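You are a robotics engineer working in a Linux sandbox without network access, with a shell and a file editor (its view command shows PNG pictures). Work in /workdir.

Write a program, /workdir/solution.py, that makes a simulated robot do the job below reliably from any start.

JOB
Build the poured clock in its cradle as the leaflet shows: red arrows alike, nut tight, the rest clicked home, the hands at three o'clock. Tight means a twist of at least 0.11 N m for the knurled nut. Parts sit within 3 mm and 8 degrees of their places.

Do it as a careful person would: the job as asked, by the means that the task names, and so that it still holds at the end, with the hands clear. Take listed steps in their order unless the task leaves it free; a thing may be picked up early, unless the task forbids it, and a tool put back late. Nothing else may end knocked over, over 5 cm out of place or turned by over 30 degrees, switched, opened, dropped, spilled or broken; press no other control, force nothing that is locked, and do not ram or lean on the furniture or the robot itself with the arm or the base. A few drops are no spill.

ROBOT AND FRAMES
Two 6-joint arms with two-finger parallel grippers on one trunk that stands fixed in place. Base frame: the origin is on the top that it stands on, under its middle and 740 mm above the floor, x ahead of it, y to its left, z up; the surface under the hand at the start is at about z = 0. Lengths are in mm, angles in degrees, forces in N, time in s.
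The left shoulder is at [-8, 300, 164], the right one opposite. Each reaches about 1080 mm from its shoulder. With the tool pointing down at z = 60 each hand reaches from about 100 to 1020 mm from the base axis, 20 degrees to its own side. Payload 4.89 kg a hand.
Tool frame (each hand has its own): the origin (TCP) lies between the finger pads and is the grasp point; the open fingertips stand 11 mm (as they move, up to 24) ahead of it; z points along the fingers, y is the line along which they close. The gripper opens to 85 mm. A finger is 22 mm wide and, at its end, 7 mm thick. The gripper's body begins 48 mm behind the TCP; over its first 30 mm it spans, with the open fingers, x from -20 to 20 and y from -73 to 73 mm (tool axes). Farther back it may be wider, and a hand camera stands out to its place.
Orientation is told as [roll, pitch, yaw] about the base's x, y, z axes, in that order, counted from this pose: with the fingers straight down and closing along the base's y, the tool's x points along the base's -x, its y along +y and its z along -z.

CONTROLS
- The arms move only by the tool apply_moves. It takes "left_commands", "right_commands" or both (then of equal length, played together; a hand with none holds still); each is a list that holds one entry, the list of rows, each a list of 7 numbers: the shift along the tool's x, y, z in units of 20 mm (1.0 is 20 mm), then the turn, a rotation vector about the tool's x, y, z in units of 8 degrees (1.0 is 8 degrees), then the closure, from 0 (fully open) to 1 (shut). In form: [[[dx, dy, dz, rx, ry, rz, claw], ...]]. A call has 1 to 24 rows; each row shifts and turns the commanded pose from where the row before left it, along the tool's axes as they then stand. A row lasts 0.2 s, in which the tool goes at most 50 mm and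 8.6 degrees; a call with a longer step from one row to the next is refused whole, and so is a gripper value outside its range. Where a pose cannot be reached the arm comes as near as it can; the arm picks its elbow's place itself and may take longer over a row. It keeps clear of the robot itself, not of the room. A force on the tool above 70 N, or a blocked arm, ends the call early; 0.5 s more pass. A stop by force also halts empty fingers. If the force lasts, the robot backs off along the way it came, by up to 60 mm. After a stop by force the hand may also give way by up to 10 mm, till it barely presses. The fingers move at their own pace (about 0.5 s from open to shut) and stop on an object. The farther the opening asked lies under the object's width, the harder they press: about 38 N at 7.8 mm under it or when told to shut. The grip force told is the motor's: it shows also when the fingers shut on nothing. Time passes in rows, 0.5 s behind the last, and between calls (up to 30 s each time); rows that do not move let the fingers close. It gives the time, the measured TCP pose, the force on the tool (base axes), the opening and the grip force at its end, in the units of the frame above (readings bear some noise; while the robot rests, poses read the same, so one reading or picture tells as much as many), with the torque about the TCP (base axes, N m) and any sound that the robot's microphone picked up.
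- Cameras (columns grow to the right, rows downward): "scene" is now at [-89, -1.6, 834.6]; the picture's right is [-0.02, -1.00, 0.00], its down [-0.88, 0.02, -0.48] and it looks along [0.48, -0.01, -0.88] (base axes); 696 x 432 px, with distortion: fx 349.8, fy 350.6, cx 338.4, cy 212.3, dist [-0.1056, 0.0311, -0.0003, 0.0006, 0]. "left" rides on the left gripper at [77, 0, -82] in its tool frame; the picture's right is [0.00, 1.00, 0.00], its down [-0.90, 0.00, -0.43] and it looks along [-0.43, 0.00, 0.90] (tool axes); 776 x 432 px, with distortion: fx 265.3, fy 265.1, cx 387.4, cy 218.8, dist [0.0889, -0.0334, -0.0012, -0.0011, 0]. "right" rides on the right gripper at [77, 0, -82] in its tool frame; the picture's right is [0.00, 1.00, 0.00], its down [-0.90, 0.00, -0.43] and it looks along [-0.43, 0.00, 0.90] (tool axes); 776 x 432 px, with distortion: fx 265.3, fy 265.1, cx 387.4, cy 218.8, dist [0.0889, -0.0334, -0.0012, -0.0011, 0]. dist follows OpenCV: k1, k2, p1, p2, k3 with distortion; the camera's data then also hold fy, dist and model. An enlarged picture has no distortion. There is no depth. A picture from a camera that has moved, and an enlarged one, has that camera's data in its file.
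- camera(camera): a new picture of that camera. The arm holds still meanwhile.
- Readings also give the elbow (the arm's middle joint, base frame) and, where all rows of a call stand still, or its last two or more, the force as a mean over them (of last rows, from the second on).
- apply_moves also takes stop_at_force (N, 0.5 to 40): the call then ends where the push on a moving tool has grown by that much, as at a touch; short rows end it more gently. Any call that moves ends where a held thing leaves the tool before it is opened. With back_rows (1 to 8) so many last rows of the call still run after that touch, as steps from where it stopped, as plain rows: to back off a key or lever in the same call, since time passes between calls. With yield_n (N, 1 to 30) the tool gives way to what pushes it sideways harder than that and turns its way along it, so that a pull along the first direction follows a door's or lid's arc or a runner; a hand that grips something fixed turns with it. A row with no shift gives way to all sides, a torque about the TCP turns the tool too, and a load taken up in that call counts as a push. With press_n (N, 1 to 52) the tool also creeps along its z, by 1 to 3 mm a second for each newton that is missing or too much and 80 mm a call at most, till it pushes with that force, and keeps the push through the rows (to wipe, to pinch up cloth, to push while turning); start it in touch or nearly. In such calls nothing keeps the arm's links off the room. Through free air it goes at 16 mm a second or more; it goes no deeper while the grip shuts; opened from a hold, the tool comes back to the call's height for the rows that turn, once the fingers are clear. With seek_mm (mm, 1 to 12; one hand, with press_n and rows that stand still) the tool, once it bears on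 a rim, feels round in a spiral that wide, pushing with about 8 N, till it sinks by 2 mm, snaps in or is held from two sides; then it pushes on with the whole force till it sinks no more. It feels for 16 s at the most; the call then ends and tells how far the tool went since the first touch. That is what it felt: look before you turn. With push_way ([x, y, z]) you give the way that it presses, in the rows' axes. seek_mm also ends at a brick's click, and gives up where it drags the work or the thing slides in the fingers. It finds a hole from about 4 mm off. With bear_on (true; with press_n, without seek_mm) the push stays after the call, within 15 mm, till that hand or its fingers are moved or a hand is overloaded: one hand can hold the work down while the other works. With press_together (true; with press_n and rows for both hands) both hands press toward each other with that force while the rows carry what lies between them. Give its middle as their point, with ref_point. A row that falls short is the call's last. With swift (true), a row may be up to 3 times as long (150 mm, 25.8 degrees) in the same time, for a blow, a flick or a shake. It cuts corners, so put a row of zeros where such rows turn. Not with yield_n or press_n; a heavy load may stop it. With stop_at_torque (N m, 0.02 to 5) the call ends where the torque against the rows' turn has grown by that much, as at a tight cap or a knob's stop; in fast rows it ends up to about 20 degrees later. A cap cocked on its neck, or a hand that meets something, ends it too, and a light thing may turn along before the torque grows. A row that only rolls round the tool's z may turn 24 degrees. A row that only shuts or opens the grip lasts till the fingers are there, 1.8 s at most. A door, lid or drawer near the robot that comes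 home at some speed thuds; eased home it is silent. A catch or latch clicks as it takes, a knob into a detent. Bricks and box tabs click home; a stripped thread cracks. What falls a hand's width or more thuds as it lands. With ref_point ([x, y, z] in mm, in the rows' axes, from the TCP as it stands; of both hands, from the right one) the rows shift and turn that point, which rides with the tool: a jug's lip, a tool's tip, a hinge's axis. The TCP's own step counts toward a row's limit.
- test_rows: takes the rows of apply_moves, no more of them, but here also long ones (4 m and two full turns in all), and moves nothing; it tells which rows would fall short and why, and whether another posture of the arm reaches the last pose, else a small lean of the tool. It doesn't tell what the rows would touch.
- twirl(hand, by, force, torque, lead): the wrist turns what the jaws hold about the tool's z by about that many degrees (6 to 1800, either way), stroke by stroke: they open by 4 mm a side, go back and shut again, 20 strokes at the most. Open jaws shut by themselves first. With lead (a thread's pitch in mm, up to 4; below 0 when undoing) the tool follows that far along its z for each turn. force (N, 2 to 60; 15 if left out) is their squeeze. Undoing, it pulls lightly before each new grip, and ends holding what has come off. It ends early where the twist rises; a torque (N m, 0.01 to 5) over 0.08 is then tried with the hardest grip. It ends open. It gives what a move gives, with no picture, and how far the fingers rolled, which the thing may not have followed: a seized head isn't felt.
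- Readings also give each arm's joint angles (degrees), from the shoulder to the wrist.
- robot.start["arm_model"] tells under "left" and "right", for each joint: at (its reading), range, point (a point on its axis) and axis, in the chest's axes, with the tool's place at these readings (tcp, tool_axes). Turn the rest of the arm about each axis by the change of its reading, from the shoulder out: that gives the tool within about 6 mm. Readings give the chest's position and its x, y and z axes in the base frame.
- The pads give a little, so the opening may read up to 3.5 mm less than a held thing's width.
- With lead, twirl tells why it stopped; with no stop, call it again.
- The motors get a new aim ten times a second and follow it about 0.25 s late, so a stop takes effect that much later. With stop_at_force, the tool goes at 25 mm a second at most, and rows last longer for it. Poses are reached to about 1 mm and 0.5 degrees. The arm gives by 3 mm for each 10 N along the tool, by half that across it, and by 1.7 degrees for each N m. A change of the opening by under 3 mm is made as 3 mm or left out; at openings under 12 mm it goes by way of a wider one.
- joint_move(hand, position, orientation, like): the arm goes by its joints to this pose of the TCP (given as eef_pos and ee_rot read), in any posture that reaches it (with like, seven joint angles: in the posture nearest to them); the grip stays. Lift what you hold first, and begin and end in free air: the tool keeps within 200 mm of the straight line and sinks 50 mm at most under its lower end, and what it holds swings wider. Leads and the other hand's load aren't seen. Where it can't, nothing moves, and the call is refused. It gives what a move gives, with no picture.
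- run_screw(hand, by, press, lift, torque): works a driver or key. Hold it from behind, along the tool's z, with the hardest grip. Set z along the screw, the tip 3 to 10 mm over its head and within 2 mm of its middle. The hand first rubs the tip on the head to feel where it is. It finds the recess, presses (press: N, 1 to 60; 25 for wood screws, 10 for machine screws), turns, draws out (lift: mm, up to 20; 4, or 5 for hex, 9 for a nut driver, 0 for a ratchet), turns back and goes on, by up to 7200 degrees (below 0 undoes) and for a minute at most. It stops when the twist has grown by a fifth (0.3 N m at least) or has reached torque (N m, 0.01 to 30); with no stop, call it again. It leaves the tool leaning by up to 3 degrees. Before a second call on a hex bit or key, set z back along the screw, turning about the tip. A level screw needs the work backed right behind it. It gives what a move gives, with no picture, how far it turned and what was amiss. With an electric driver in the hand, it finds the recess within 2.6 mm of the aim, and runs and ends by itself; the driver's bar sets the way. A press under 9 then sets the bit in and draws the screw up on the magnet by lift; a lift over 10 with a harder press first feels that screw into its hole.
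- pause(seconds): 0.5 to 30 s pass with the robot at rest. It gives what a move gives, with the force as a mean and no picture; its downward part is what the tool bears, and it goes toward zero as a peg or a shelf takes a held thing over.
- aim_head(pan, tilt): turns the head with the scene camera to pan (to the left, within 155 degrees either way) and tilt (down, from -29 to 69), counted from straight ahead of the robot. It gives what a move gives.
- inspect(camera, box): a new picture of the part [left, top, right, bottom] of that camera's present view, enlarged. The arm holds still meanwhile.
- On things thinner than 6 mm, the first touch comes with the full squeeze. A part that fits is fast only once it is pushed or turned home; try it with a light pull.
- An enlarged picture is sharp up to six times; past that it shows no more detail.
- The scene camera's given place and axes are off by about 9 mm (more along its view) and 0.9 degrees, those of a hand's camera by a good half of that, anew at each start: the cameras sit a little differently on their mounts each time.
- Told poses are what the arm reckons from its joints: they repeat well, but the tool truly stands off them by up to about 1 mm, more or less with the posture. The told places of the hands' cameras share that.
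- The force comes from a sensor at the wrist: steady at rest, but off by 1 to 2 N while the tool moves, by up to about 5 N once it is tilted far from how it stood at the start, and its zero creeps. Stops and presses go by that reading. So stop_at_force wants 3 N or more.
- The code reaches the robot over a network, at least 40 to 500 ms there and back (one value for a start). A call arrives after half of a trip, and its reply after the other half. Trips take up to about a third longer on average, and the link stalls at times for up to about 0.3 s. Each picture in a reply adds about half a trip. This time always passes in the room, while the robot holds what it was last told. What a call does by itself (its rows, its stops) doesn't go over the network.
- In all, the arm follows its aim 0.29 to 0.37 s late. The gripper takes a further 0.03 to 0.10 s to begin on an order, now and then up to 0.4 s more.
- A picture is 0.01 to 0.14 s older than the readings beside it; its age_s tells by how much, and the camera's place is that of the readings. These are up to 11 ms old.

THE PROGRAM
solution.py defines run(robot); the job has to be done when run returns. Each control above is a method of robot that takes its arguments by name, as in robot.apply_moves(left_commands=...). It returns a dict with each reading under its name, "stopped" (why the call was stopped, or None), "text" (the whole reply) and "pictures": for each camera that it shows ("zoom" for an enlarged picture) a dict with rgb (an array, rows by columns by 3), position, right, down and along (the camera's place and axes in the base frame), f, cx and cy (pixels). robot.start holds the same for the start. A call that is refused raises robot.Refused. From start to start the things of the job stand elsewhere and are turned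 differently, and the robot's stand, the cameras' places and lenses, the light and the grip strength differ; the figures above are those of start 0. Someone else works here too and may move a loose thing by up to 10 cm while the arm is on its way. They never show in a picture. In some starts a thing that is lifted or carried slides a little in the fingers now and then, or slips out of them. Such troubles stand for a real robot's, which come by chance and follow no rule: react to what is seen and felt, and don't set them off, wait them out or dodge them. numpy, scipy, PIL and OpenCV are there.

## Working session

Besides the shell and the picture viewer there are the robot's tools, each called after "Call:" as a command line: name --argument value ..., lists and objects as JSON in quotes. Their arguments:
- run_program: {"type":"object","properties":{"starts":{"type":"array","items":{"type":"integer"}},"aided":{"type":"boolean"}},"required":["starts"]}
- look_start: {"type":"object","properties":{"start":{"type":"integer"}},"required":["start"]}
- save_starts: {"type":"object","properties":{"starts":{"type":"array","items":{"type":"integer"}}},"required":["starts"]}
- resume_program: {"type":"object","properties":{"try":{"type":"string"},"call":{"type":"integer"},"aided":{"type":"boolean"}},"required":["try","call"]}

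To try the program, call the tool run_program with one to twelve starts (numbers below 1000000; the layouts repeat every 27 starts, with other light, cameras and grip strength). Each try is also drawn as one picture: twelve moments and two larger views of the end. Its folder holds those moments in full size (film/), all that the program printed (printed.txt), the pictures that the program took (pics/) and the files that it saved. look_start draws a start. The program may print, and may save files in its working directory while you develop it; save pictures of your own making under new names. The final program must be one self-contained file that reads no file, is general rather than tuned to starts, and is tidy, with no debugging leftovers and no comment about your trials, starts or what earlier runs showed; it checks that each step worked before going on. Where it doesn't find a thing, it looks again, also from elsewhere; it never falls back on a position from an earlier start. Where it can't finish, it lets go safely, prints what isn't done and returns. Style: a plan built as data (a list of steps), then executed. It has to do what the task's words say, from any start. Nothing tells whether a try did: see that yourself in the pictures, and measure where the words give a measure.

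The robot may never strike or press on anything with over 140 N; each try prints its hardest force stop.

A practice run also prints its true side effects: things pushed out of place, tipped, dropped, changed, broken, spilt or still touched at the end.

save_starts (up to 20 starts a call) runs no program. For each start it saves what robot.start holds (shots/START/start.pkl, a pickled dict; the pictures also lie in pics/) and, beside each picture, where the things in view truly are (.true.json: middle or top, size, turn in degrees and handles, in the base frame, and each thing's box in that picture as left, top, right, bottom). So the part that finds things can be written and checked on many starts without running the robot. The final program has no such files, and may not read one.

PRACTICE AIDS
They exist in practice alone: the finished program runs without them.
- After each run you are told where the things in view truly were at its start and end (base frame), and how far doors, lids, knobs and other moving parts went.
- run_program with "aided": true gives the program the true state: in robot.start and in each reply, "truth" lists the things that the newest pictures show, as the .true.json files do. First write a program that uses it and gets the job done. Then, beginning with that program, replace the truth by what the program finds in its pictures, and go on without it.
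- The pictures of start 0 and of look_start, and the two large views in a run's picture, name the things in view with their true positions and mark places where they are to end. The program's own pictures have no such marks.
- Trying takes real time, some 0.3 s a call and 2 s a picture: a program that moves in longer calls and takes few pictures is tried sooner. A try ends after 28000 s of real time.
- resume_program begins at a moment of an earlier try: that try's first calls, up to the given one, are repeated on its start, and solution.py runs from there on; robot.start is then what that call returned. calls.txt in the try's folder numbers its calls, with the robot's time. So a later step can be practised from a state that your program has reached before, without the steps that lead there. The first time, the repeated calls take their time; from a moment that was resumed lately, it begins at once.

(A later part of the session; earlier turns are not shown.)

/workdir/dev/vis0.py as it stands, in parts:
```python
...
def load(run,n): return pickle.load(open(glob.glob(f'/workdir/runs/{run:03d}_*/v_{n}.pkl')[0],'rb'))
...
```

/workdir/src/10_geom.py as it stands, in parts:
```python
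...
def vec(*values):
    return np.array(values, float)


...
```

```bash
cd /workdir; ls; wc -l src/* dev/*; cat dev/build.sh
```

```text
__pycache__
dev
pics
runs
shots
solution.py
src
start0
tmp
   23 src/00_head.py
    4 src/05_const.py
  102 src/10_geom.py
   59 src/20_arm.py
   66 src/30_view.py
  147 src/40_rig.py
    5 dev/build.sh
   29 dev/data.py
   17 dev/e1.py
   39 dev/e2.py
   32 dev/e3.py
   14 dev/e4.py
   31 dev/e5.py
   56 dev/e6.py
   56 dev/lib0.py
   14 dev/mont.py
   34 dev/proxy.py
   18 dev/vis0.py
  746 total
#!/bin/bash
# build.sh [experiment.py] : dev build with logging proxy ; build.sh final : clean build
cd /workdir
if [ "$1" = final ]; then cat src/*.py > solution.py; else cat src/*.py $1 dev/proxy.py > solution.py; fi
python3 -m py_compile solution.py
```

```bash
cd /workdir; cat src/00_head.py src/05_const.py src/10_geom.py src/20_arm.py src/30_view.py
```

```text
"""Builds the poured clock in its cradle with two arms and their hand cameras.

Lengths are in mm, angles in degrees, forces in N; positions are in the base frame unless told otherwise.
"""
from dataclasses import dataclass, field, replace
from functools import lru_cache
from itertools import product

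import cv2
import numpy as np
from scipy.optimize import least_squares
from scipy.spatial.transform import Rotation

HANDS = ("left", "right")
OTHER = {"left": "right", "right": "left"}
SIDE = {"left": 1.0, "right": -1.0}
UP = np.array([0.0, 0.0, 1.0])


class Trouble(Exception):
    """Something did not work; the step may be tried again."""


FULL_GAP = 85.2
TRAVEL_HEIGHT = 145.0


# ---------------------------------------------------------------- geometry

def vec(*values):
    return np.array(values, float)


def norm(v):
    return float(np.linalg.norm(v))


def unit(v):
    return np.asarray(v, float) / np.linalg.norm(v)


def at_height(p, z):
    return vec(p[0], p[1], z)


def apart(a, b):
    """Distance as seen from above."""
    return float(np.hypot(a[0] - b[0], a[1] - b[1]))


def heading(angle):
    return vec(np.cos(np.radians(angle)), np.sin(np.radians(angle)), 0.0)


def bearing(v):
    return float(np.degrees(np.arctan2(v[1], v[0])))


def wrap(angle, period=360.0):
    return (angle + period / 2) % period - period / 2


def turn(axis, angle):
    return Rotation.from_rotvec(unit(axis) * np.radians(angle)).as_matrix()


def turn_between(a, b):
    """The rotation vector (degrees, in the axes of a) that takes frame a to frame b."""
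    return Rotation.from_matrix(a.T @ b).as_rotvec(degrees=True)


def angle_about(axis, a, b):
    a, b = a - axis * (a @ axis), b - axis * (b @ axis)
    return float(np.degrees(np.arctan2(np.cross(a, b) @ axis, a @ b)))


def lean_of(axis):
    """Angle between a direction and straight up."""
    return float(np.degrees(np.arccos(np.clip(axis[2], -1, 1))))


def tool_down(yaw):
    """Tool axes with the fingers straight down and the hand camera looking towards yaw."""
    return turn(UP, yaw) @ np.diag([-1.0, 1.0, -1.0])


def tool_axes(yaw, pitch=0.0):
    """As tool_down, with the gripper's body leaning towards yaw by pitch (away from it if negative)."""
    return turn(heading(yaw + 90), pitch) @ tool_down(yaw)


def lean_and_yaw(axes):
    """Splits tool axes into a rotation vector that leans the tool and the yaw before leaning."""
    back = -axes[:, 2]
    lean = unit(np.cross(UP, back) + 1e-9 * heading(0)) * lean_of(back)
    return lean, bearing(-Rotation.from_rotvec(-lean, degrees=True).apply(axes[:, 0]))


@dataclass
class Pose:
    p: np.ndarray
    R: np.ndarray

    def to_base(self, local):
        return np.asarray(local, float) @ self.R.T + self.p

    def to_local(self, points):
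        return (np.asarray(points, float) - self.p) @ self.R

    def shifted(self, shift):
        return Pose(self.p + shift, self.R)

    def turned(self, rotation, about):
        return Pose(about + rotation @ (self.p - about), rotation @ self.R)

    @property
    def yaw(self):
        return bearing(self.R[:, 0])


def flat_pose(centre, yaw):
    return Pose(np.asarray(centre, float), turn(UP, yaw))


def holding(local, point, axes):
    """The tool pose with these axes that puts a point of the tool on a point of the room."""
    return Pose(point - axes @ local, axes)


# ---------------------------------------------------------------- arms

class Arm:
    """Kinematics of one arm, in the posture family that it starts in."""

    JOINTS = [0, 1, 3, 4, 5, 6]

    def __init__(self, model, chest):
        self.zero = np.array(model["at"])[self.JOINTS]
        self.range = np.array(model["range"])[self.JOINTS]
        self.points = chest.to_base(np.array(model["point"])[self.JOINTS])
        self.axes = np.array([unit(a) for a in np.array(model["axis"])[self.JOINTS] @ chest.R.T])
        self.tool = Pose(chest.to_base(model["tcp"]), chest.R @ np.array(model["tool_axes"]).T)
        self.base = self.points[0]
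        a6, a7 = self.axes[4], self.axes[5]
        along = np.linalg.lstsq(np.stack([a6, -a7], 1), self.points[5] - self.points[4], rcond=None)[0][0]
        self.wrist = self.points[4] + along * a6
        self.wrist_in_tool = self.tool.to_local(self.wrist)
        self.wrist_offset = along
        self.flip = np.sign(np.cross(self.axes[3], a7) @ a6)

    def solve(self, pose):
        """Joint angles for a tool pose, or None where it is out of reach."""
        a1, a2, a4, a5, a6, a7 = self.axes
        wrist = pose.to_base(self.wrist_in_tool)
        reach, offset = apart(wrist, self.base), (self.wrist - self.base) @ a2
        if reach < abs(offset) + 5:
            return None
        ahead = np.cross(a2, UP)
        now = np.arcsin(offset / reach) - np.arcsin(offset / apart(self.wrist, self.base))
        swing = bearing(wrist - self.base) - bearing(self.wrist - self.base) - np.degrees(now) * np.cross(ahead, a2)[2]
        undo = turn(UP, -swing)
        wrist = self.base + undo @ (wrist - self.base)
        spin = undo @ pose.R @ self.tool.R.T
        cross = np.cross(a5, spin @ a7)
        if norm(cross) < 0.15:
            return None
        new6 = self.flip * unit(cross)
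        flat = lambda v: v - a2 * (v @ a2)
        upper, fore = flat(self.points[2] - self.points[1]), flat(self.points[4] - self.points[2])
        goal = flat(wrist - self.wrist_offset * new6 - self.points[1])
        cosine = (goal @ goal - upper @ upper - fore @ fore) / (2 * norm(upper) * norm(fore))
        if abs(cosine) > 0.995:
            return None
        bend = np.degrees(np.arccos(cosine)) - angle_about(a4, upper, fore)
        lift = angle_about(a2, upper + turn(a4, bend) @ fore, goal)
        pitch = angle_about(a2, a6, new6)
        tip = angle_about(new6, turn(a2, pitch) @ a7, spin @ a7)
        roll = angle_about(spin @ a7, new6, spin @ a6)
        change = vec(swing * a1[2], lift, bend, (pitch - lift - bend) * (a5 @ a2), tip, roll)
        middle = self.range.mean(1)
        return middle + wrap(self.zero + change - middle)

    def room(self, pose):
        """Degrees left to the nearest joint limit; negative where the pose cannot be taken."""
        q = self.solve(pose)
        return -1.0 if q is None else float(np.minimum(q - self.range[:, 0], self.range[:, 1] - q).min())


# ---------------------------------------------------------------- pictures

@dataclass
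class View:
    """A picture with its camera; the camera's axes are right, down and along."""

    rgb: np.ndarray
    camera: Pose
    focal: np.ndarray
    centre: np.ndarray
    dist: np.ndarray

    @classmethod
    def of(cls, picture):
        axes = Rotation.from_matrix(np.array([picture[k] for k in ("right", "down", "along")]).T).as_matrix()
        return cls(np.asarray(picture["rgb"]), Pose(np.array(picture["position"], float), axes),
                   vec(picture["f"], picture.get("fy", picture["f"])), vec(picture["cx"], picture["cy"]),
                   np.array(picture.get("dist", np.zeros(5)), float))

    def mounted(self, correction):
        return replace(self, camera=Pose(self.camera.to_base(correction.p), self.camera.R @ correction.R))

    def project(self, points):
        local = self.camera.to_local(points)
        depth = np.maximum(local[..., 2], 1e-3)
        x, y = local[..., 0] / depth, local[..., 1] / depth
        if self.dist.any():
            k1, k2, p1, p2, k3 = self.dist
            r = np.minimum(x * x + y * y, 3.0)
            gain = 1 + r * (k1 + r * (k2 + r * k3))
            x, y = x * gain + 2 * p1 * x * y + p2 * (r + 2 * x * x), y * gain + p1 * (r + 2 * y * y) + 2 * p2 * x * y
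        return np.stack([x, y], -1) * self.focal + self.centre

    def shows(self, points, margin=2):
        uv = self.project(points)
        return ((uv >= margin) & (uv <= vec(*self.rgb.shape[1::-1]) - 1 - margin)).all(-1)

    def on_level(self, point, z):
        """Where the line of sight through a point meets another height."""
        ray = point - self.camera.p
        return self.camera.p + ray * (z - self.camera.p[2]) / ray[..., 2:]

    def sample(self, points):
        uv = self.project(points).astype(np.float32)
        return cv2.remap(self.rgb, uv[..., 0], uv[..., 1], cv2.INTER_LINEAR, borderMode=cv2.BORDER_REPLICATE)


class Plan:
    """A picture redrawn on a plane: rows run along the frame's x, columns along its y."""

    def __init__(self, view, frame, half, step):
        self.frame, self.step = frame, step
        self.half = np.round(np.broadcast_to(half, 2) / step).astype(int)
        rows, cols = np.mgrid[:2 * self.half[0] + 1, :2 * self.half[1] + 1]
        self.points = self.point(rows, cols)
        self.seen = view.shows(self.points)
        self.rgb = view.sample(self.points).astype(np.float32)

    def point(self, row, col):
        x, y = (row - self.half[0]) * self.step, (col - self.half[1]) * self.step
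        return self.frame.to_base(np.stack([x, y, np.zeros_like(x)], -1))

    def pixel(self, points):
        return self.frame.to_local(points)[..., :2] / self.step + self.half
```

```bash
cd /workdir; cat src/40_rig.py dev/proxy.py dev/data.py dev/e6.py
```

```text
# ---------------------------------------------------------------- moving and looking

class Rig:
    """The robot's controls in terms of base-frame poses."""

    def __init__(self, robot):
        self.robot = robot
        self.state = dict(robot.start)
        chest = Pose(np.array(self.state["chest position"]), np.array(self.state["chest axes"]).T)
        self.arms = {h: Arm(self.state["arm_model"][h], chest) for h in HANDS}
        self.aim = {h: self.pose(h) for h in HANDS}
        self.claw = {h: 1 - min(self.gap(h), FULL_GAP) / FULL_GAP for h in HANDS}
        self.lens = {name: View.of(picture) for name, picture in self.state["pictures"].items()}
        self.mount = {h: Pose(self.pose(h).to_local(self.lens[h].camera.p), self.pose(h).R.T @ self.lens[h].camera.R)
                      for h in HANDS}
        self.correction = {name: Pose(np.zeros(3), np.eye(3)) for name in self.lens}

    def pose(self, hand):
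        angles = Rotation.from_euler("xyz", self.state[hand + "_ee_rot"], degrees=True)
        return Pose(np.array(self.state[hand + "_eef_pos"], float), angles.as_matrix() @ tool_down(0))

    def gap(self, hand):
        return self.state[hand + "_finger_gap"]

    def force(self, hand):
        return np.array(self.state.get(hand + "_mean force", self.state[hand + "_force"]), float)

    def call(self, control, **arguments):
        reply = getattr(self.robot, control)(**arguments)
        if "time_s" in reply:
            self.state = reply
        return reply

    def row(self, hand, start, end):
        shift, spin = start.to_local(end.p) / 20, turn_between(start.R, end.R) / 8
        return [float(x) for x in (*shift, *spin, self.claw[hand])]

    def play(self, paths, rest=0, **options):
        """Runs one row to each pose of the paths; tells why it ended early, or None."""
        count = max(len(path) for path in paths.values()) + rest
        paths = {h: [self.aim[h]] + path + [(path or [self.aim[h]])[-1]] * (count - len(path)) for h, path in paths.items()}
        for first in range(0, count, 24):
            last = min(first + 24, count)
            rows = {h + "_commands": [[self.row(h, *path[i:i + 2]) for i in range(first, last)]]
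                    for h, path in paths.items()}
            stopped = self.call("apply_moves", **rows, **options)["stopped"]
            for hand, path in paths.items():
                self.aim[hand] = path[last]
                now = self.pose(hand)
                if stopped or "press_n" in options:
                    self.aim[hand] = now
                elif norm(now.p - path[last].p) > 12 or norm(turn_between(now.R, path[last].R)) > 4:
                    self.aim[hand], stopped = now, "fell short"
            if stopped:
                return stopped
        return None

    @staticmethod
    def line(start, end, step=45.0, spin=8.0):
        change = turn_between(start.R, end.R)
        count = int(max(1, np.ceil(norm(end.p - start.p) / step), np.ceil(norm(change) / spin)))
        return [Pose(start.p + (end.p - start.p) * t, start.R @ Rotation.from_rotvec(change * t, degrees=True).as_matrix())
                for t in np.arange(1, count + 1) / count]

    def move(self, hand, pose, step=45.0, rest=0, **options):
        return self.play({hand: self.line(self.aim[hand], pose, step)}, rest, **options)

    def can_follow(self, hand, path):
        """Whether the joints allow a path and the robot stays clear of itself on it."""
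        arm, path = self.arms[hand], [self.aim[hand]] + path
        angles = [arm.solve(pose) for pose in path]
        if any(q is None for q in angles) or np.abs(np.diff(angles, axis=0)).max() > 45:
            return False
        if min(arm.room(pose) for pose in path[1:]) < min(1.5, arm.room(path[0])):
            return False
        path = [path[i] for i in np.unique(np.linspace(0, len(path) - 1, 25).round().astype(int))]
        rows = [self.row(hand, a, b) for a, b in zip(path, path[1:])]
        try:
            return "short" not in self.call("test_rows", **{hand + "_commands": [rows]})["text"]
        except self.robot.Refused:
            return False

    def route(self, hand, goal, then=(), height=TRAVEL_HEIGHT):
        """A path over everything on the table to a pose, from which the poses in then can follow."""
        start = self.aim[hand]
        (lean0, yaw0), (lean1, yaw1) = lean_and_yaw(start.R), lean_and_yaw(goal.R)
        if apart(start.p, goal.p) < 12 and norm(turn_between(start.R, goal.R)) < 12:
            height = 0.0
        first, last = (at_height(p, max(p[2], height)) for p in (start.p, goal.p))
        onward = [p for a, b in zip([goal, *then], then) for p in self.line(a, b)]
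        middle = (first + last) / 2
        detours = [middle, vec(330, middle[1], middle[2]), vec(280, SIDE[hand] * 130, middle[2] + 40),
                   vec(380, middle[1] * 0.6, middle[2] + 90)]
        for via, swing in product(detours, sorted(wrap(yaw1 - yaw0) + vec(-360, 0, 360), key=abs)[:2]):
            length = norm(via - first) + norm(last - via)
            count = int(np.ceil(max(length / 42, (abs(swing) + norm(lean1 - lean0)) / 8, 1)))
            knot = norm(via - first) / max(length, 1e-6)
            path = self.line(start, Pose(first, start.R)) if norm(first - start.p) > 1 else []
            for t in np.arange(1, count + 1) / count:
                p = [np.interp(t, [0, knot, 1], column) for column in np.array([first, via, last]).T]
                lean = Rotation.from_rotvec(lean0 + (lean1 - lean0) * t, degrees=True).as_matrix()
                path.append(Pose(np.array(p), lean @ tool_down(yaw0 + swing * t)))
            path += self.line(path[-1], goal) if norm(last - goal.p) > 1 else []
            if self.can_follow(hand, path + onward):
                return path
        return None

    def travel(self, hand, goal, rest=0, height=TRAVEL_HEIGHT):
        path = self.route(hand, goal, height=height)
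        if path is None:
            raise Trouble(f"the {hand} hand has no way to {goal.p.round()}")
        self.follow(hand, path, rest)

    def follow(self, hand, path, rest=0):
        stopped = self.play({hand: path}, rest)
        if stopped:
            raise Trouble(f"the {hand} hand was held up: {stopped}")

    def park(self, hand):
        goal = Pose(vec(330, SIDE[hand] * 600, 360), tool_down(0))
        if norm(self.aim[hand].p - goal.p) > 20:
            self.travel(hand, goal)

    def set_gap(self, hand, gap):
        self.claw[hand] = float(np.clip(1 - gap / FULL_GAP, 0, 1))

    def grip(self, hand, gap):
        self.set_gap(hand, gap)
        self.play({hand: [self.aim[hand]]})
        return self.gap(hand)

    def camera_at(self, hand, pose):
        mount = self.mount[hand]
        return replace(self.lens[hand], camera=Pose(pose.to_base(mount.p), pose.R @ mount.R))

    def look(self, camera, point=None, zoom=1.0):
        """A picture of that camera, enlarged round a point."""
        lens = self.lens[camera]
        if camera in HANDS:
            lens = self.camera_at(camera, self.pose(camera)).mounted(self.correction[camera])
        size = vec(*lens.rgb.shape[1::-1])
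        half = size / zoom / 2
        middle = size / 2 if point is None else np.clip(lens.project(point), half, size - half)
        reply = self.call("inspect", camera=camera, box=[float(x) for x in (*(middle - half), *(middle + half))])
        return View.of(reply["pictures"]["zoom"]).mounted(self.correction[camera])


import pickle as _pk, time as _time, traceback as _tb
_L=open('log.txt','w')
def log(*a): print(*a,file=_L,flush=True)
def _r(x): return '['+' '.join(f'{v:.1f}' for v in x)+']'
class Proxy:
    def __init__(s,robot):
        s._r=robot; s.Refused=robot.Refused; s.start=robot.start; s.n=0; s._f=open('calls.pkl','wb'); s.truth=robot.start.get('truth'); s.t0=_time.time()
        _pk.dump(robot.start,s._f)
    def __getattr__(s,name):
        def f(**kw):
            s.n+=1
            try: o=getattr(s._r,name)(**kw)
            except s.Refused as e:
                log(s.n,name,'REFUSED',e); _pk.dump((s.n,name,kw,('refused',str(e))),s._f); s._f.flush(); raise
            lite=dict(o); lite['pictures']={k:{a:b for a,b in p.items() if a!='rgb'} for k,p in o.get('pictures',{}).items()}
            _pk.dump((s.n,name,kw,lite),s._f); s._f.flush()
            if o.get('truth'): s.truth=o['truth']
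            hands=[h for h in ('left','right') if h+'_commands' in kw or kw.get('hand')==h] or (['left','right'] if name=='pause' else [])
            opt={k:v for k,v in kw.items() if not k.endswith('_commands') and k!='box'}
            t=f"{s.n} {name[:5]} t={o.get('time_s','')} {opt or ''}"
            if 'time_s' in o:
                for h in hands:
                    t+=f" {h[0].upper()}{len(kw[h+'_commands'][0]) if h+'_commands' in kw else ''} p{_r(o[h+'_eef_pos'])} r{_r(o[h+'_ee_rot'])} F{_r(o.get(h+'_mean force',o[h+'_force']))} g{o[h+'_finger_gap']}/{o[h+'_finger_force']:.0f}"
            known=('time_s','left_','right_','chest ','head pan','right joints allow','left joints allow','truth')
            extra=[l for l in o['text'].split('\n') if not l.startswith(known)] if name not in('inspect','camera') else []
            log(t,'|'.join(extra)[:400])
            return o
        return f
_run=run
def run(robot):
    p=Proxy(robot)
    try: _run(p)
    except Exception: log(_tb.format_exc()); print(_tb.format_exc()[-900:])
    print('real',round(_time.time()-p.t0),'s')
import pickle,glob,os,sys
exec(''.join(open(f).read() for f in sorted(glob.glob('/workdir/src/*.py'))))
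@lru_cache(None)
def calls(d):
    f=open(d+'/calls.pkl','rb'); start=pickle.load(f); C=[]
    while True:
        try: C.append(pickle.load(f))
        except Exception: return start,C
@lru_cache(None)
def picmap(d):
    ns=[c[0] for c in calls(d)[1] if isinstance(c[3],dict) and c[3]['pictures']]
    fs=sorted([f for f in glob.glob(d+'/pics/*.png') if '/000_' not in f],key=lambda f:int(os.path.basename(f).split('_')[0]))
    return dict(zip(ns,fs[-len(ns):] if len(fs)>len(ns) else fs))
def rgb_of(d,n): return cv2.imread(picmap(d)[n])[:,:,::-1].copy()
def dataset(d):
    D,T=pickle.load(open(d+'/data.pkl','rb'))
    for r in D: r['dir']=d
    return D,T
def view_of(r): return View(rgb_of(r['dir'],r['n']),Pose(*r['camera']),r['focal'],r['centre'],np.zeros(5))
def montage(ims,cols,size=None,out='/workdir/tmp/a.png',labels=None):
    size=size or ims[0].shape[1::-1]; L=[]
    for i,im in enumerate(ims):
        im=np.clip(im,0,255).astype(np.uint8)
        if im.ndim==2: im=np.dstack([im]*3)
        im=cv2.resize(im,size,interpolation=cv2.INTER_AREA)[:,:,::-1].copy()
        if labels: cv2.putText(im,str(labels[i]),(3,12),0,0.42,(0,0,0),3); cv2.putText(im,str(labels[i]),(3,12),0,0.42,(255,255,255),1)
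        L.append(im)
    while len(L)%cols: L.append(np.zeros_like(L[0]))
    cv2.imwrite(out,np.vstack([np.hstack(L[i:i+cols]) for i in range(0,len(L),cols)]))
def run(robot):
    rig=Rig(robot); D=[]; T={}
    def rec(tag,cam,v,**kw):
        D.append(dict(tag=tag,cam=cam,n=robot.n,camera=(v.camera.p,v.camera.R),focal=v.focal,centre=v.centre,gap=rig.gap(cam) if cam in HANDS else 0,**kw))
        for t in robot.truth or []: T[(t['name'],tuple(t['centre']))]=t
        _pk.dump((D,list(T.values())),open('data.pkl','wb'))
    for h in HANDS: rig.park(h)
    rig.call('aim_head',pan=0,tilt=64)
    rig.lens['scene']=View.of(rig.call('camera',camera='scene')['pictures']['scene'])
    rec('scene1','scene',rig.look('scene',vec(300,0,0),1.0))
    rec('scene2','scene',rig.look('scene',vec(330,50,0),1.8))
    rec('scene3','scene',rig.look('scene',vec(380,-120,0),4))
    hh=[t for t in T.values() if t['name']=='short hour hand'][0]['centre']
    cr=vec(round((hh[0]-10)/50)*50+10-50,round((hh[1]-20)/50)*50+20+190,0)
    log('CRADLE',cr); rack=cr+vec(-50,-210,14)
    for h in HANDS:
        rig.set_gap(h,FULL_GAP)
        s=SIDE[h]
        for yaw,pitch,z in ((90,0,175),(0,0,150),(0,20,180),(-90,0,175),(-180,0,150)):
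            R=tool_axes(yaw*s,pitch); P=holding(vec(45,0,z-40),rack,R)
            try: rig.travel(h,P,rest=2)
            except Trouble as e: log(e); continue
            rec('rack',h,rig.look(h,rack,1.7))
        rig.grip(h,20)
        rec('fingers',h,rig.look(h,rig.pose(h).to_base(vec(0,0,15)),4))
        rig.set_gap(h,FULL_GAP)
        for yaw in (-90*s,):
            rig.travel(h,holding(vec(45,0,170),cr+vec(0,0,30),tool_axes(yaw)),rest=2); rec('cradle',h,rig.look(h,cr,1.3))
        ys=(330,110) if h=='left' else (-130,-370)
        for x,y,pitch in [(cr[0]+80,cr[1]+ys[0],0),(cr[0]+80,cr[1]+ys[1],0),(cr[0]-130,cr[1]+ys[1],25),(cr[0]-130,cr[1]+ys[0],25),(50,170*s,30)]:
            for yaw in (0,-30*s,-60*s,30*s):
                P=holding(vec(10,0,245),vec(x,y,0),tool_axes(yaw,pitch))
                path=rig.route(h,P)
                if path:
                    rig.follow(h,path,1); rec('survey',h,rig.look(h,vec(x,y,0),1.6),target=(x,y)); break
            else: log('no survey view',x,y)
        if h=='left':
            f=vec(*[t for t in T.values() if t['name']=='poured clock face'][0]['centre'])
            for yaw in (0,):
                try: rig.travel(h,holding(vec(45,0,170),f,tool_axes(yaw)),rest=2); rec('face',h,rig.look(h,f,1.3))
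                except Trouble as e: log(e)
        rig.set_gap(h,30)
        for t in list(T.values()):
            c=vec(*t['centre'])
            if t['name'] in('leaflet','drying block','poured clock face') or (c[1]>cr[1]-40)!=(h=='left') or c[1]<-600 or (t['name']=='corner cap' and c[0]<cr[0]+100) or not any(k in t['name'] for k in ('marker','nut','cap','washer','hand','movement')): continue
            out=bearing(c-rig.arms[h].base); near=apart(c,rig.arms[h].base)<270
            for k in range(5):
                yaw=(t['yaw']+90 if 'marker' in t['name'] else 0)+[0,180,90,-90,45][k]
                if c[0]>cr[0]+100: yaw=wrap(yaw,180)*0.7
                R=tool_axes(out+(k-2)*15,30) if near else tool_axes(yaw)
                P=holding(vec(0,0,130 if 'movement' in t['name'] or c[1]>cr[1]+120 or apart(c,cr)<140 else 90),c,R)
                path=rig.route(h,P)
                if path:
                    rig.follow(h,path,2); rec('part',h,rig.look(h,c,2.5 if ('hand' in t['name'] or 'movement' in t['name']) else 4),thing=t); break
            else: log('no view',t)
        rig.park(h)
```

View /workdir/start0/pics/000_scene.png

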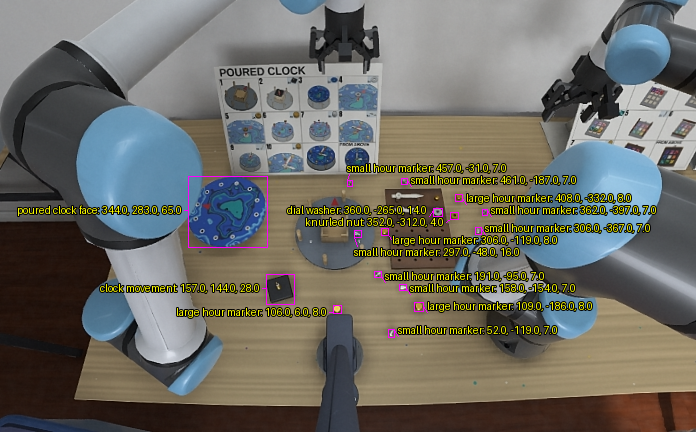

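```bash
cd /workdir; ls runs tmp pics | head -80; python3 - <<'E'
import json
t=json.load(open('shots/0/pics/000_scene.true.json'))
print(type(t))
for x in (t if isinstance(t,list) else t.get('things',t)): print(x)
E
```

```text
pics:

runs:
003_start0
004_start0
005_start0
006_start0
006_start1
007_start2
007_start3
007_start4
007_start5
007_start6
007_start7
008_start0
008_start1
008_start3
009_start2
010_start0
010_start1
010_start11
010_start12
010_start16
010_start17
010_start20
010_start22
010_start3
010_start5
010_start6
010_start9

tmp:
a.png
b.png
m0.png
m1.png
m2.png
m3.png
m4.png
<class 'dict'>
{'name': 'clock movement', 'centre': [157.0, 144.0, 28.0], 'size': [56.0, 56.0, 56.0], 'yaw': -74.0, 'tilt': 0, 'foot_top_z': [0.0, 57.0], 'box': [266, 274, 294, 304]}
{'name': 'poured clock face', 'centre': [344.0, 283.0, 65.0], 'size': [200.0, 200.0, 9.0], 'yaw': -11.0, 'tilt': 0, 'foot_top_z': [60.0, 69.0], 'box': [188, 176, 267, 247]}
{'name': 'dial washer', 'centre': [360.0, -265.0, 14.0], 'size': [24.0, 24.0, 3.0], 'yaw': -90.0, 'tilt': 0, 'foot_top_z': [12.0, 15.0], 'box': [433, 208, 442, 216]}
{'name': 'knurled nut', 'centre': [352.0, -312.0, 4.0], 'size': [20.0, 20.0, 8.0], 'yaw': -61.0, 'tilt': 0, 'foot_top_z': [0.0, 8.0], 'box': [450, 212, 458, 219]}
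{'name': 'large hour marker', 'centre': [408.0, -332.0, 8.0], 'size': [18.0, 18.0, 16.0], 'yaw': -133.0, 'tilt': 0, 'foot_top_z': [0.0, 17.0], 'box': [455, 194, 462, 201]}
{'name': 'large hour marker', 'centre': [106.0, 6.0, 8.0], 'size': [18.0, 18.0, 16.0], 'yaw': 92.0, 'tilt': 0, 'foot_top_z': [0.0, 17.0], 'box': [333, 305, 341, 313]}
{'name': 'large hour marker', 'centre': [109.0, -186.0, 8.0], 'size': [18.0, 18.0, 16.0], 'yaw': -10.0, 'tilt': 0, 'foot_top_z': [0.0, 17.0], 'box': [414, 302, 423, 311]}
{'name': 'large hour marker', 'centre': [306.0, -119.0, 8.0], 'size': [18.0, 18.0, 16.0], 'yaw': 106.0, 'tilt': 0, 'foot_top_z': [0.0, 17.0], 'box': [381, 228, 388, 235]}
{'name': 'small hour marker', 'centre': [52.0, -119.0, 7.0], 'size': [13.0, 13.0, 16.0], 'yaw': -35.0, 'tilt': 90, 'foot_top_z': [0.0, 13.0], 'box': [388, 329, 394, 337]}
{'name': 'small hour marker', 'centre': [297.0, -48.0, 16.0], 'size': [13.0, 13.0, 16.0], 'yaw': -110.0, 'tilt': 90, 'foot_top_z': [9.0, 22.0], 'box': [354, 230, 361, 237]}
{'name': 'small hour marker', 'centre': [158.0, -154.0, 7.0], 'size': [13.0, 13.0, 16.0], 'yaw': -91.0, 'tilt': 90, 'foot_top_z': [0.0, 13.0], 'box': [399, 284, 406, 290]}
{'name': 'small hour marker', 'centre': [191.0, -95.0, 7.0], 'size': [13.0, 13.0, 16.0], 'yaw': 126.0, 'tilt': 90, 'foot_top_z': [0.0, 13.0], 'box': [374, 271, 381, 277]}
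{'name': 'small hour marker', 'centre': [362.0, -397.0, 7.0], 'size': [13.0, 13.0, 16.0], 'yaw': 146.0, 'tilt': 90, 'foot_top_z': [0.0, 13.0], 'box': [482, 209, 487, 215]}
{'name': 'small hour marker', 'centre': [461.0, -187.0, 7.0], 'size': [13.0, 13.0, 16.0], 'yaw': -142.0, 'tilt': 90, 'foot_top_z': [0.0, 13.0], 'box': [401, 178, 407, 184]}
{'name': 'small hour marker', 'centre': [457.0, -31.0, 7.0], 'size': [13.0, 13.0, 16.0], 'yaw': 172.0, 'tilt': 90, 'foot_top_z': [0.0, 13.0], 'box': [347, 180, 352, 186]}
{'name': 'small hour marker', 'centre': [306.0, -367.0, 7.0], 'size': [13.0, 13.0, 16.0], 'yaw': 0.0, 'tilt': 90, 'foot_top_z': [0.0, 13.0], 'box': [475, 227, 481, 234]}
```

```bash
cd /workdir; python3 - <<'E'
s=open('dev/e6.py').read()
s=s.replace("""    hh=[t for t in T.values() if t['name']=='short hour hand'][0]['centre']
    cr=vec(round((hh[0]-10)/50)*50+10-50,round((hh[1]-20)/50)*50+20+190,0)
""","""    hh=[t for t in list(T.values())+list(robot.start['truth']) if t['name']=='dial washer'][0]['centre']
    cr=vec(round((hh[0]-10)/50)*50+10-50,round((hh[1]+275-10)/50)*50+10,0)
""")
s=s.replace("D=[]; T={}","D=[]; T={(t['name'],tuple(t['centre'])):t for t in robot.start['truth']}")
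open('dev/e6.py','w').write(s)
import json,glob
for k in range(27):
    T={}
    for f in glob.glob(f'shots/{k}/pics/*.true.json'):
        for t in json.load(open(f))['things']: T[t['name']]=t
    print(k,T.get('dial washer',{}).get('centre'),T.get('poured clock face',{}).get('centre'),end=' | ')
E
dev/build.sh dev/e6.py
```

```text
0 [360.0, -265.0, 14.0] [344.0, 283.0, 65.0] | 1 [410.0, -165.0, 14.0] [425.0, 372.0, 65.0] | 2 [408.0, -221.0, 13.0] [316.0, 359.0, 65.0] | 3 [360.0, -212.0, 14.0] [384.0, 320.0, 65.0] | 4 [408.0, -221.0, 12.0] [345.0, 291.0, 65.0] | 5 [422.0, -320.0, 12.0] [321.0, 261.0, 65.0] | 6 [359.0, -201.0, 10.0] [360.0, 304.0, 65.0] | 7 [426.0, -266.0, 12.0] [408.0, 224.0, 65.0] | 8 [428.0, -167.0, 12.0] [380.0, 299.0, 65.0] | 9 [431.0, -272.0, 10.0] [395.0, 228.0, 65.0] | 10 [425.0, -263.0, 12.0] [428.0, 232.0, 65.0] | 11 [433.0, -164.0, 10.0] [381.0, 339.0, 65.0] | 12 [354.0, -213.0, 14.0] [358.0, 343.0, 65.0] | 13 [382.0, -163.0, 10.0] [379.0, 421.0, 65.0] | 14 [417.0, -162.0, 14.0] [351.0, 333.0, 65.0] | 15 [362.0, -215.0, 14.0] [299.0, 334.0, 65.0] | 16 [430.0, -69.0, 11.0] [416.0, 399.0, 65.0] | 17 [433.0, -316.0, 10.0] [306.0, 172.0, 65.0] | 18 [424.0, -163.0, 12.0] [441.0, 388.0, 65.0] | 19 [366.0, -215.0, 14.0] [349.0, 352.0, 65.0] | 20 [310.0, -265.0, 14.0] [321.0, 253.0, 65.0] | 21 [370.0, -215.0, 14.0] [328.0, 351.0, 65.0] | 22 [410.0, -65.0, 14.0] [396.0, 519.0, 65.0] | 23 [366.0, -201.0, 10.0] [382.0, 358.0, 65.0] | 24 [431.0, -213.0, 11.0] [399.0, 266.0, 65.0] | 25 [370.0, -212.0, 14.0] [316.0, 336.0, 65.0] | 26 [407.0, -171.0, 13.0] [380.0, 410.0, 65.0] | 
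```

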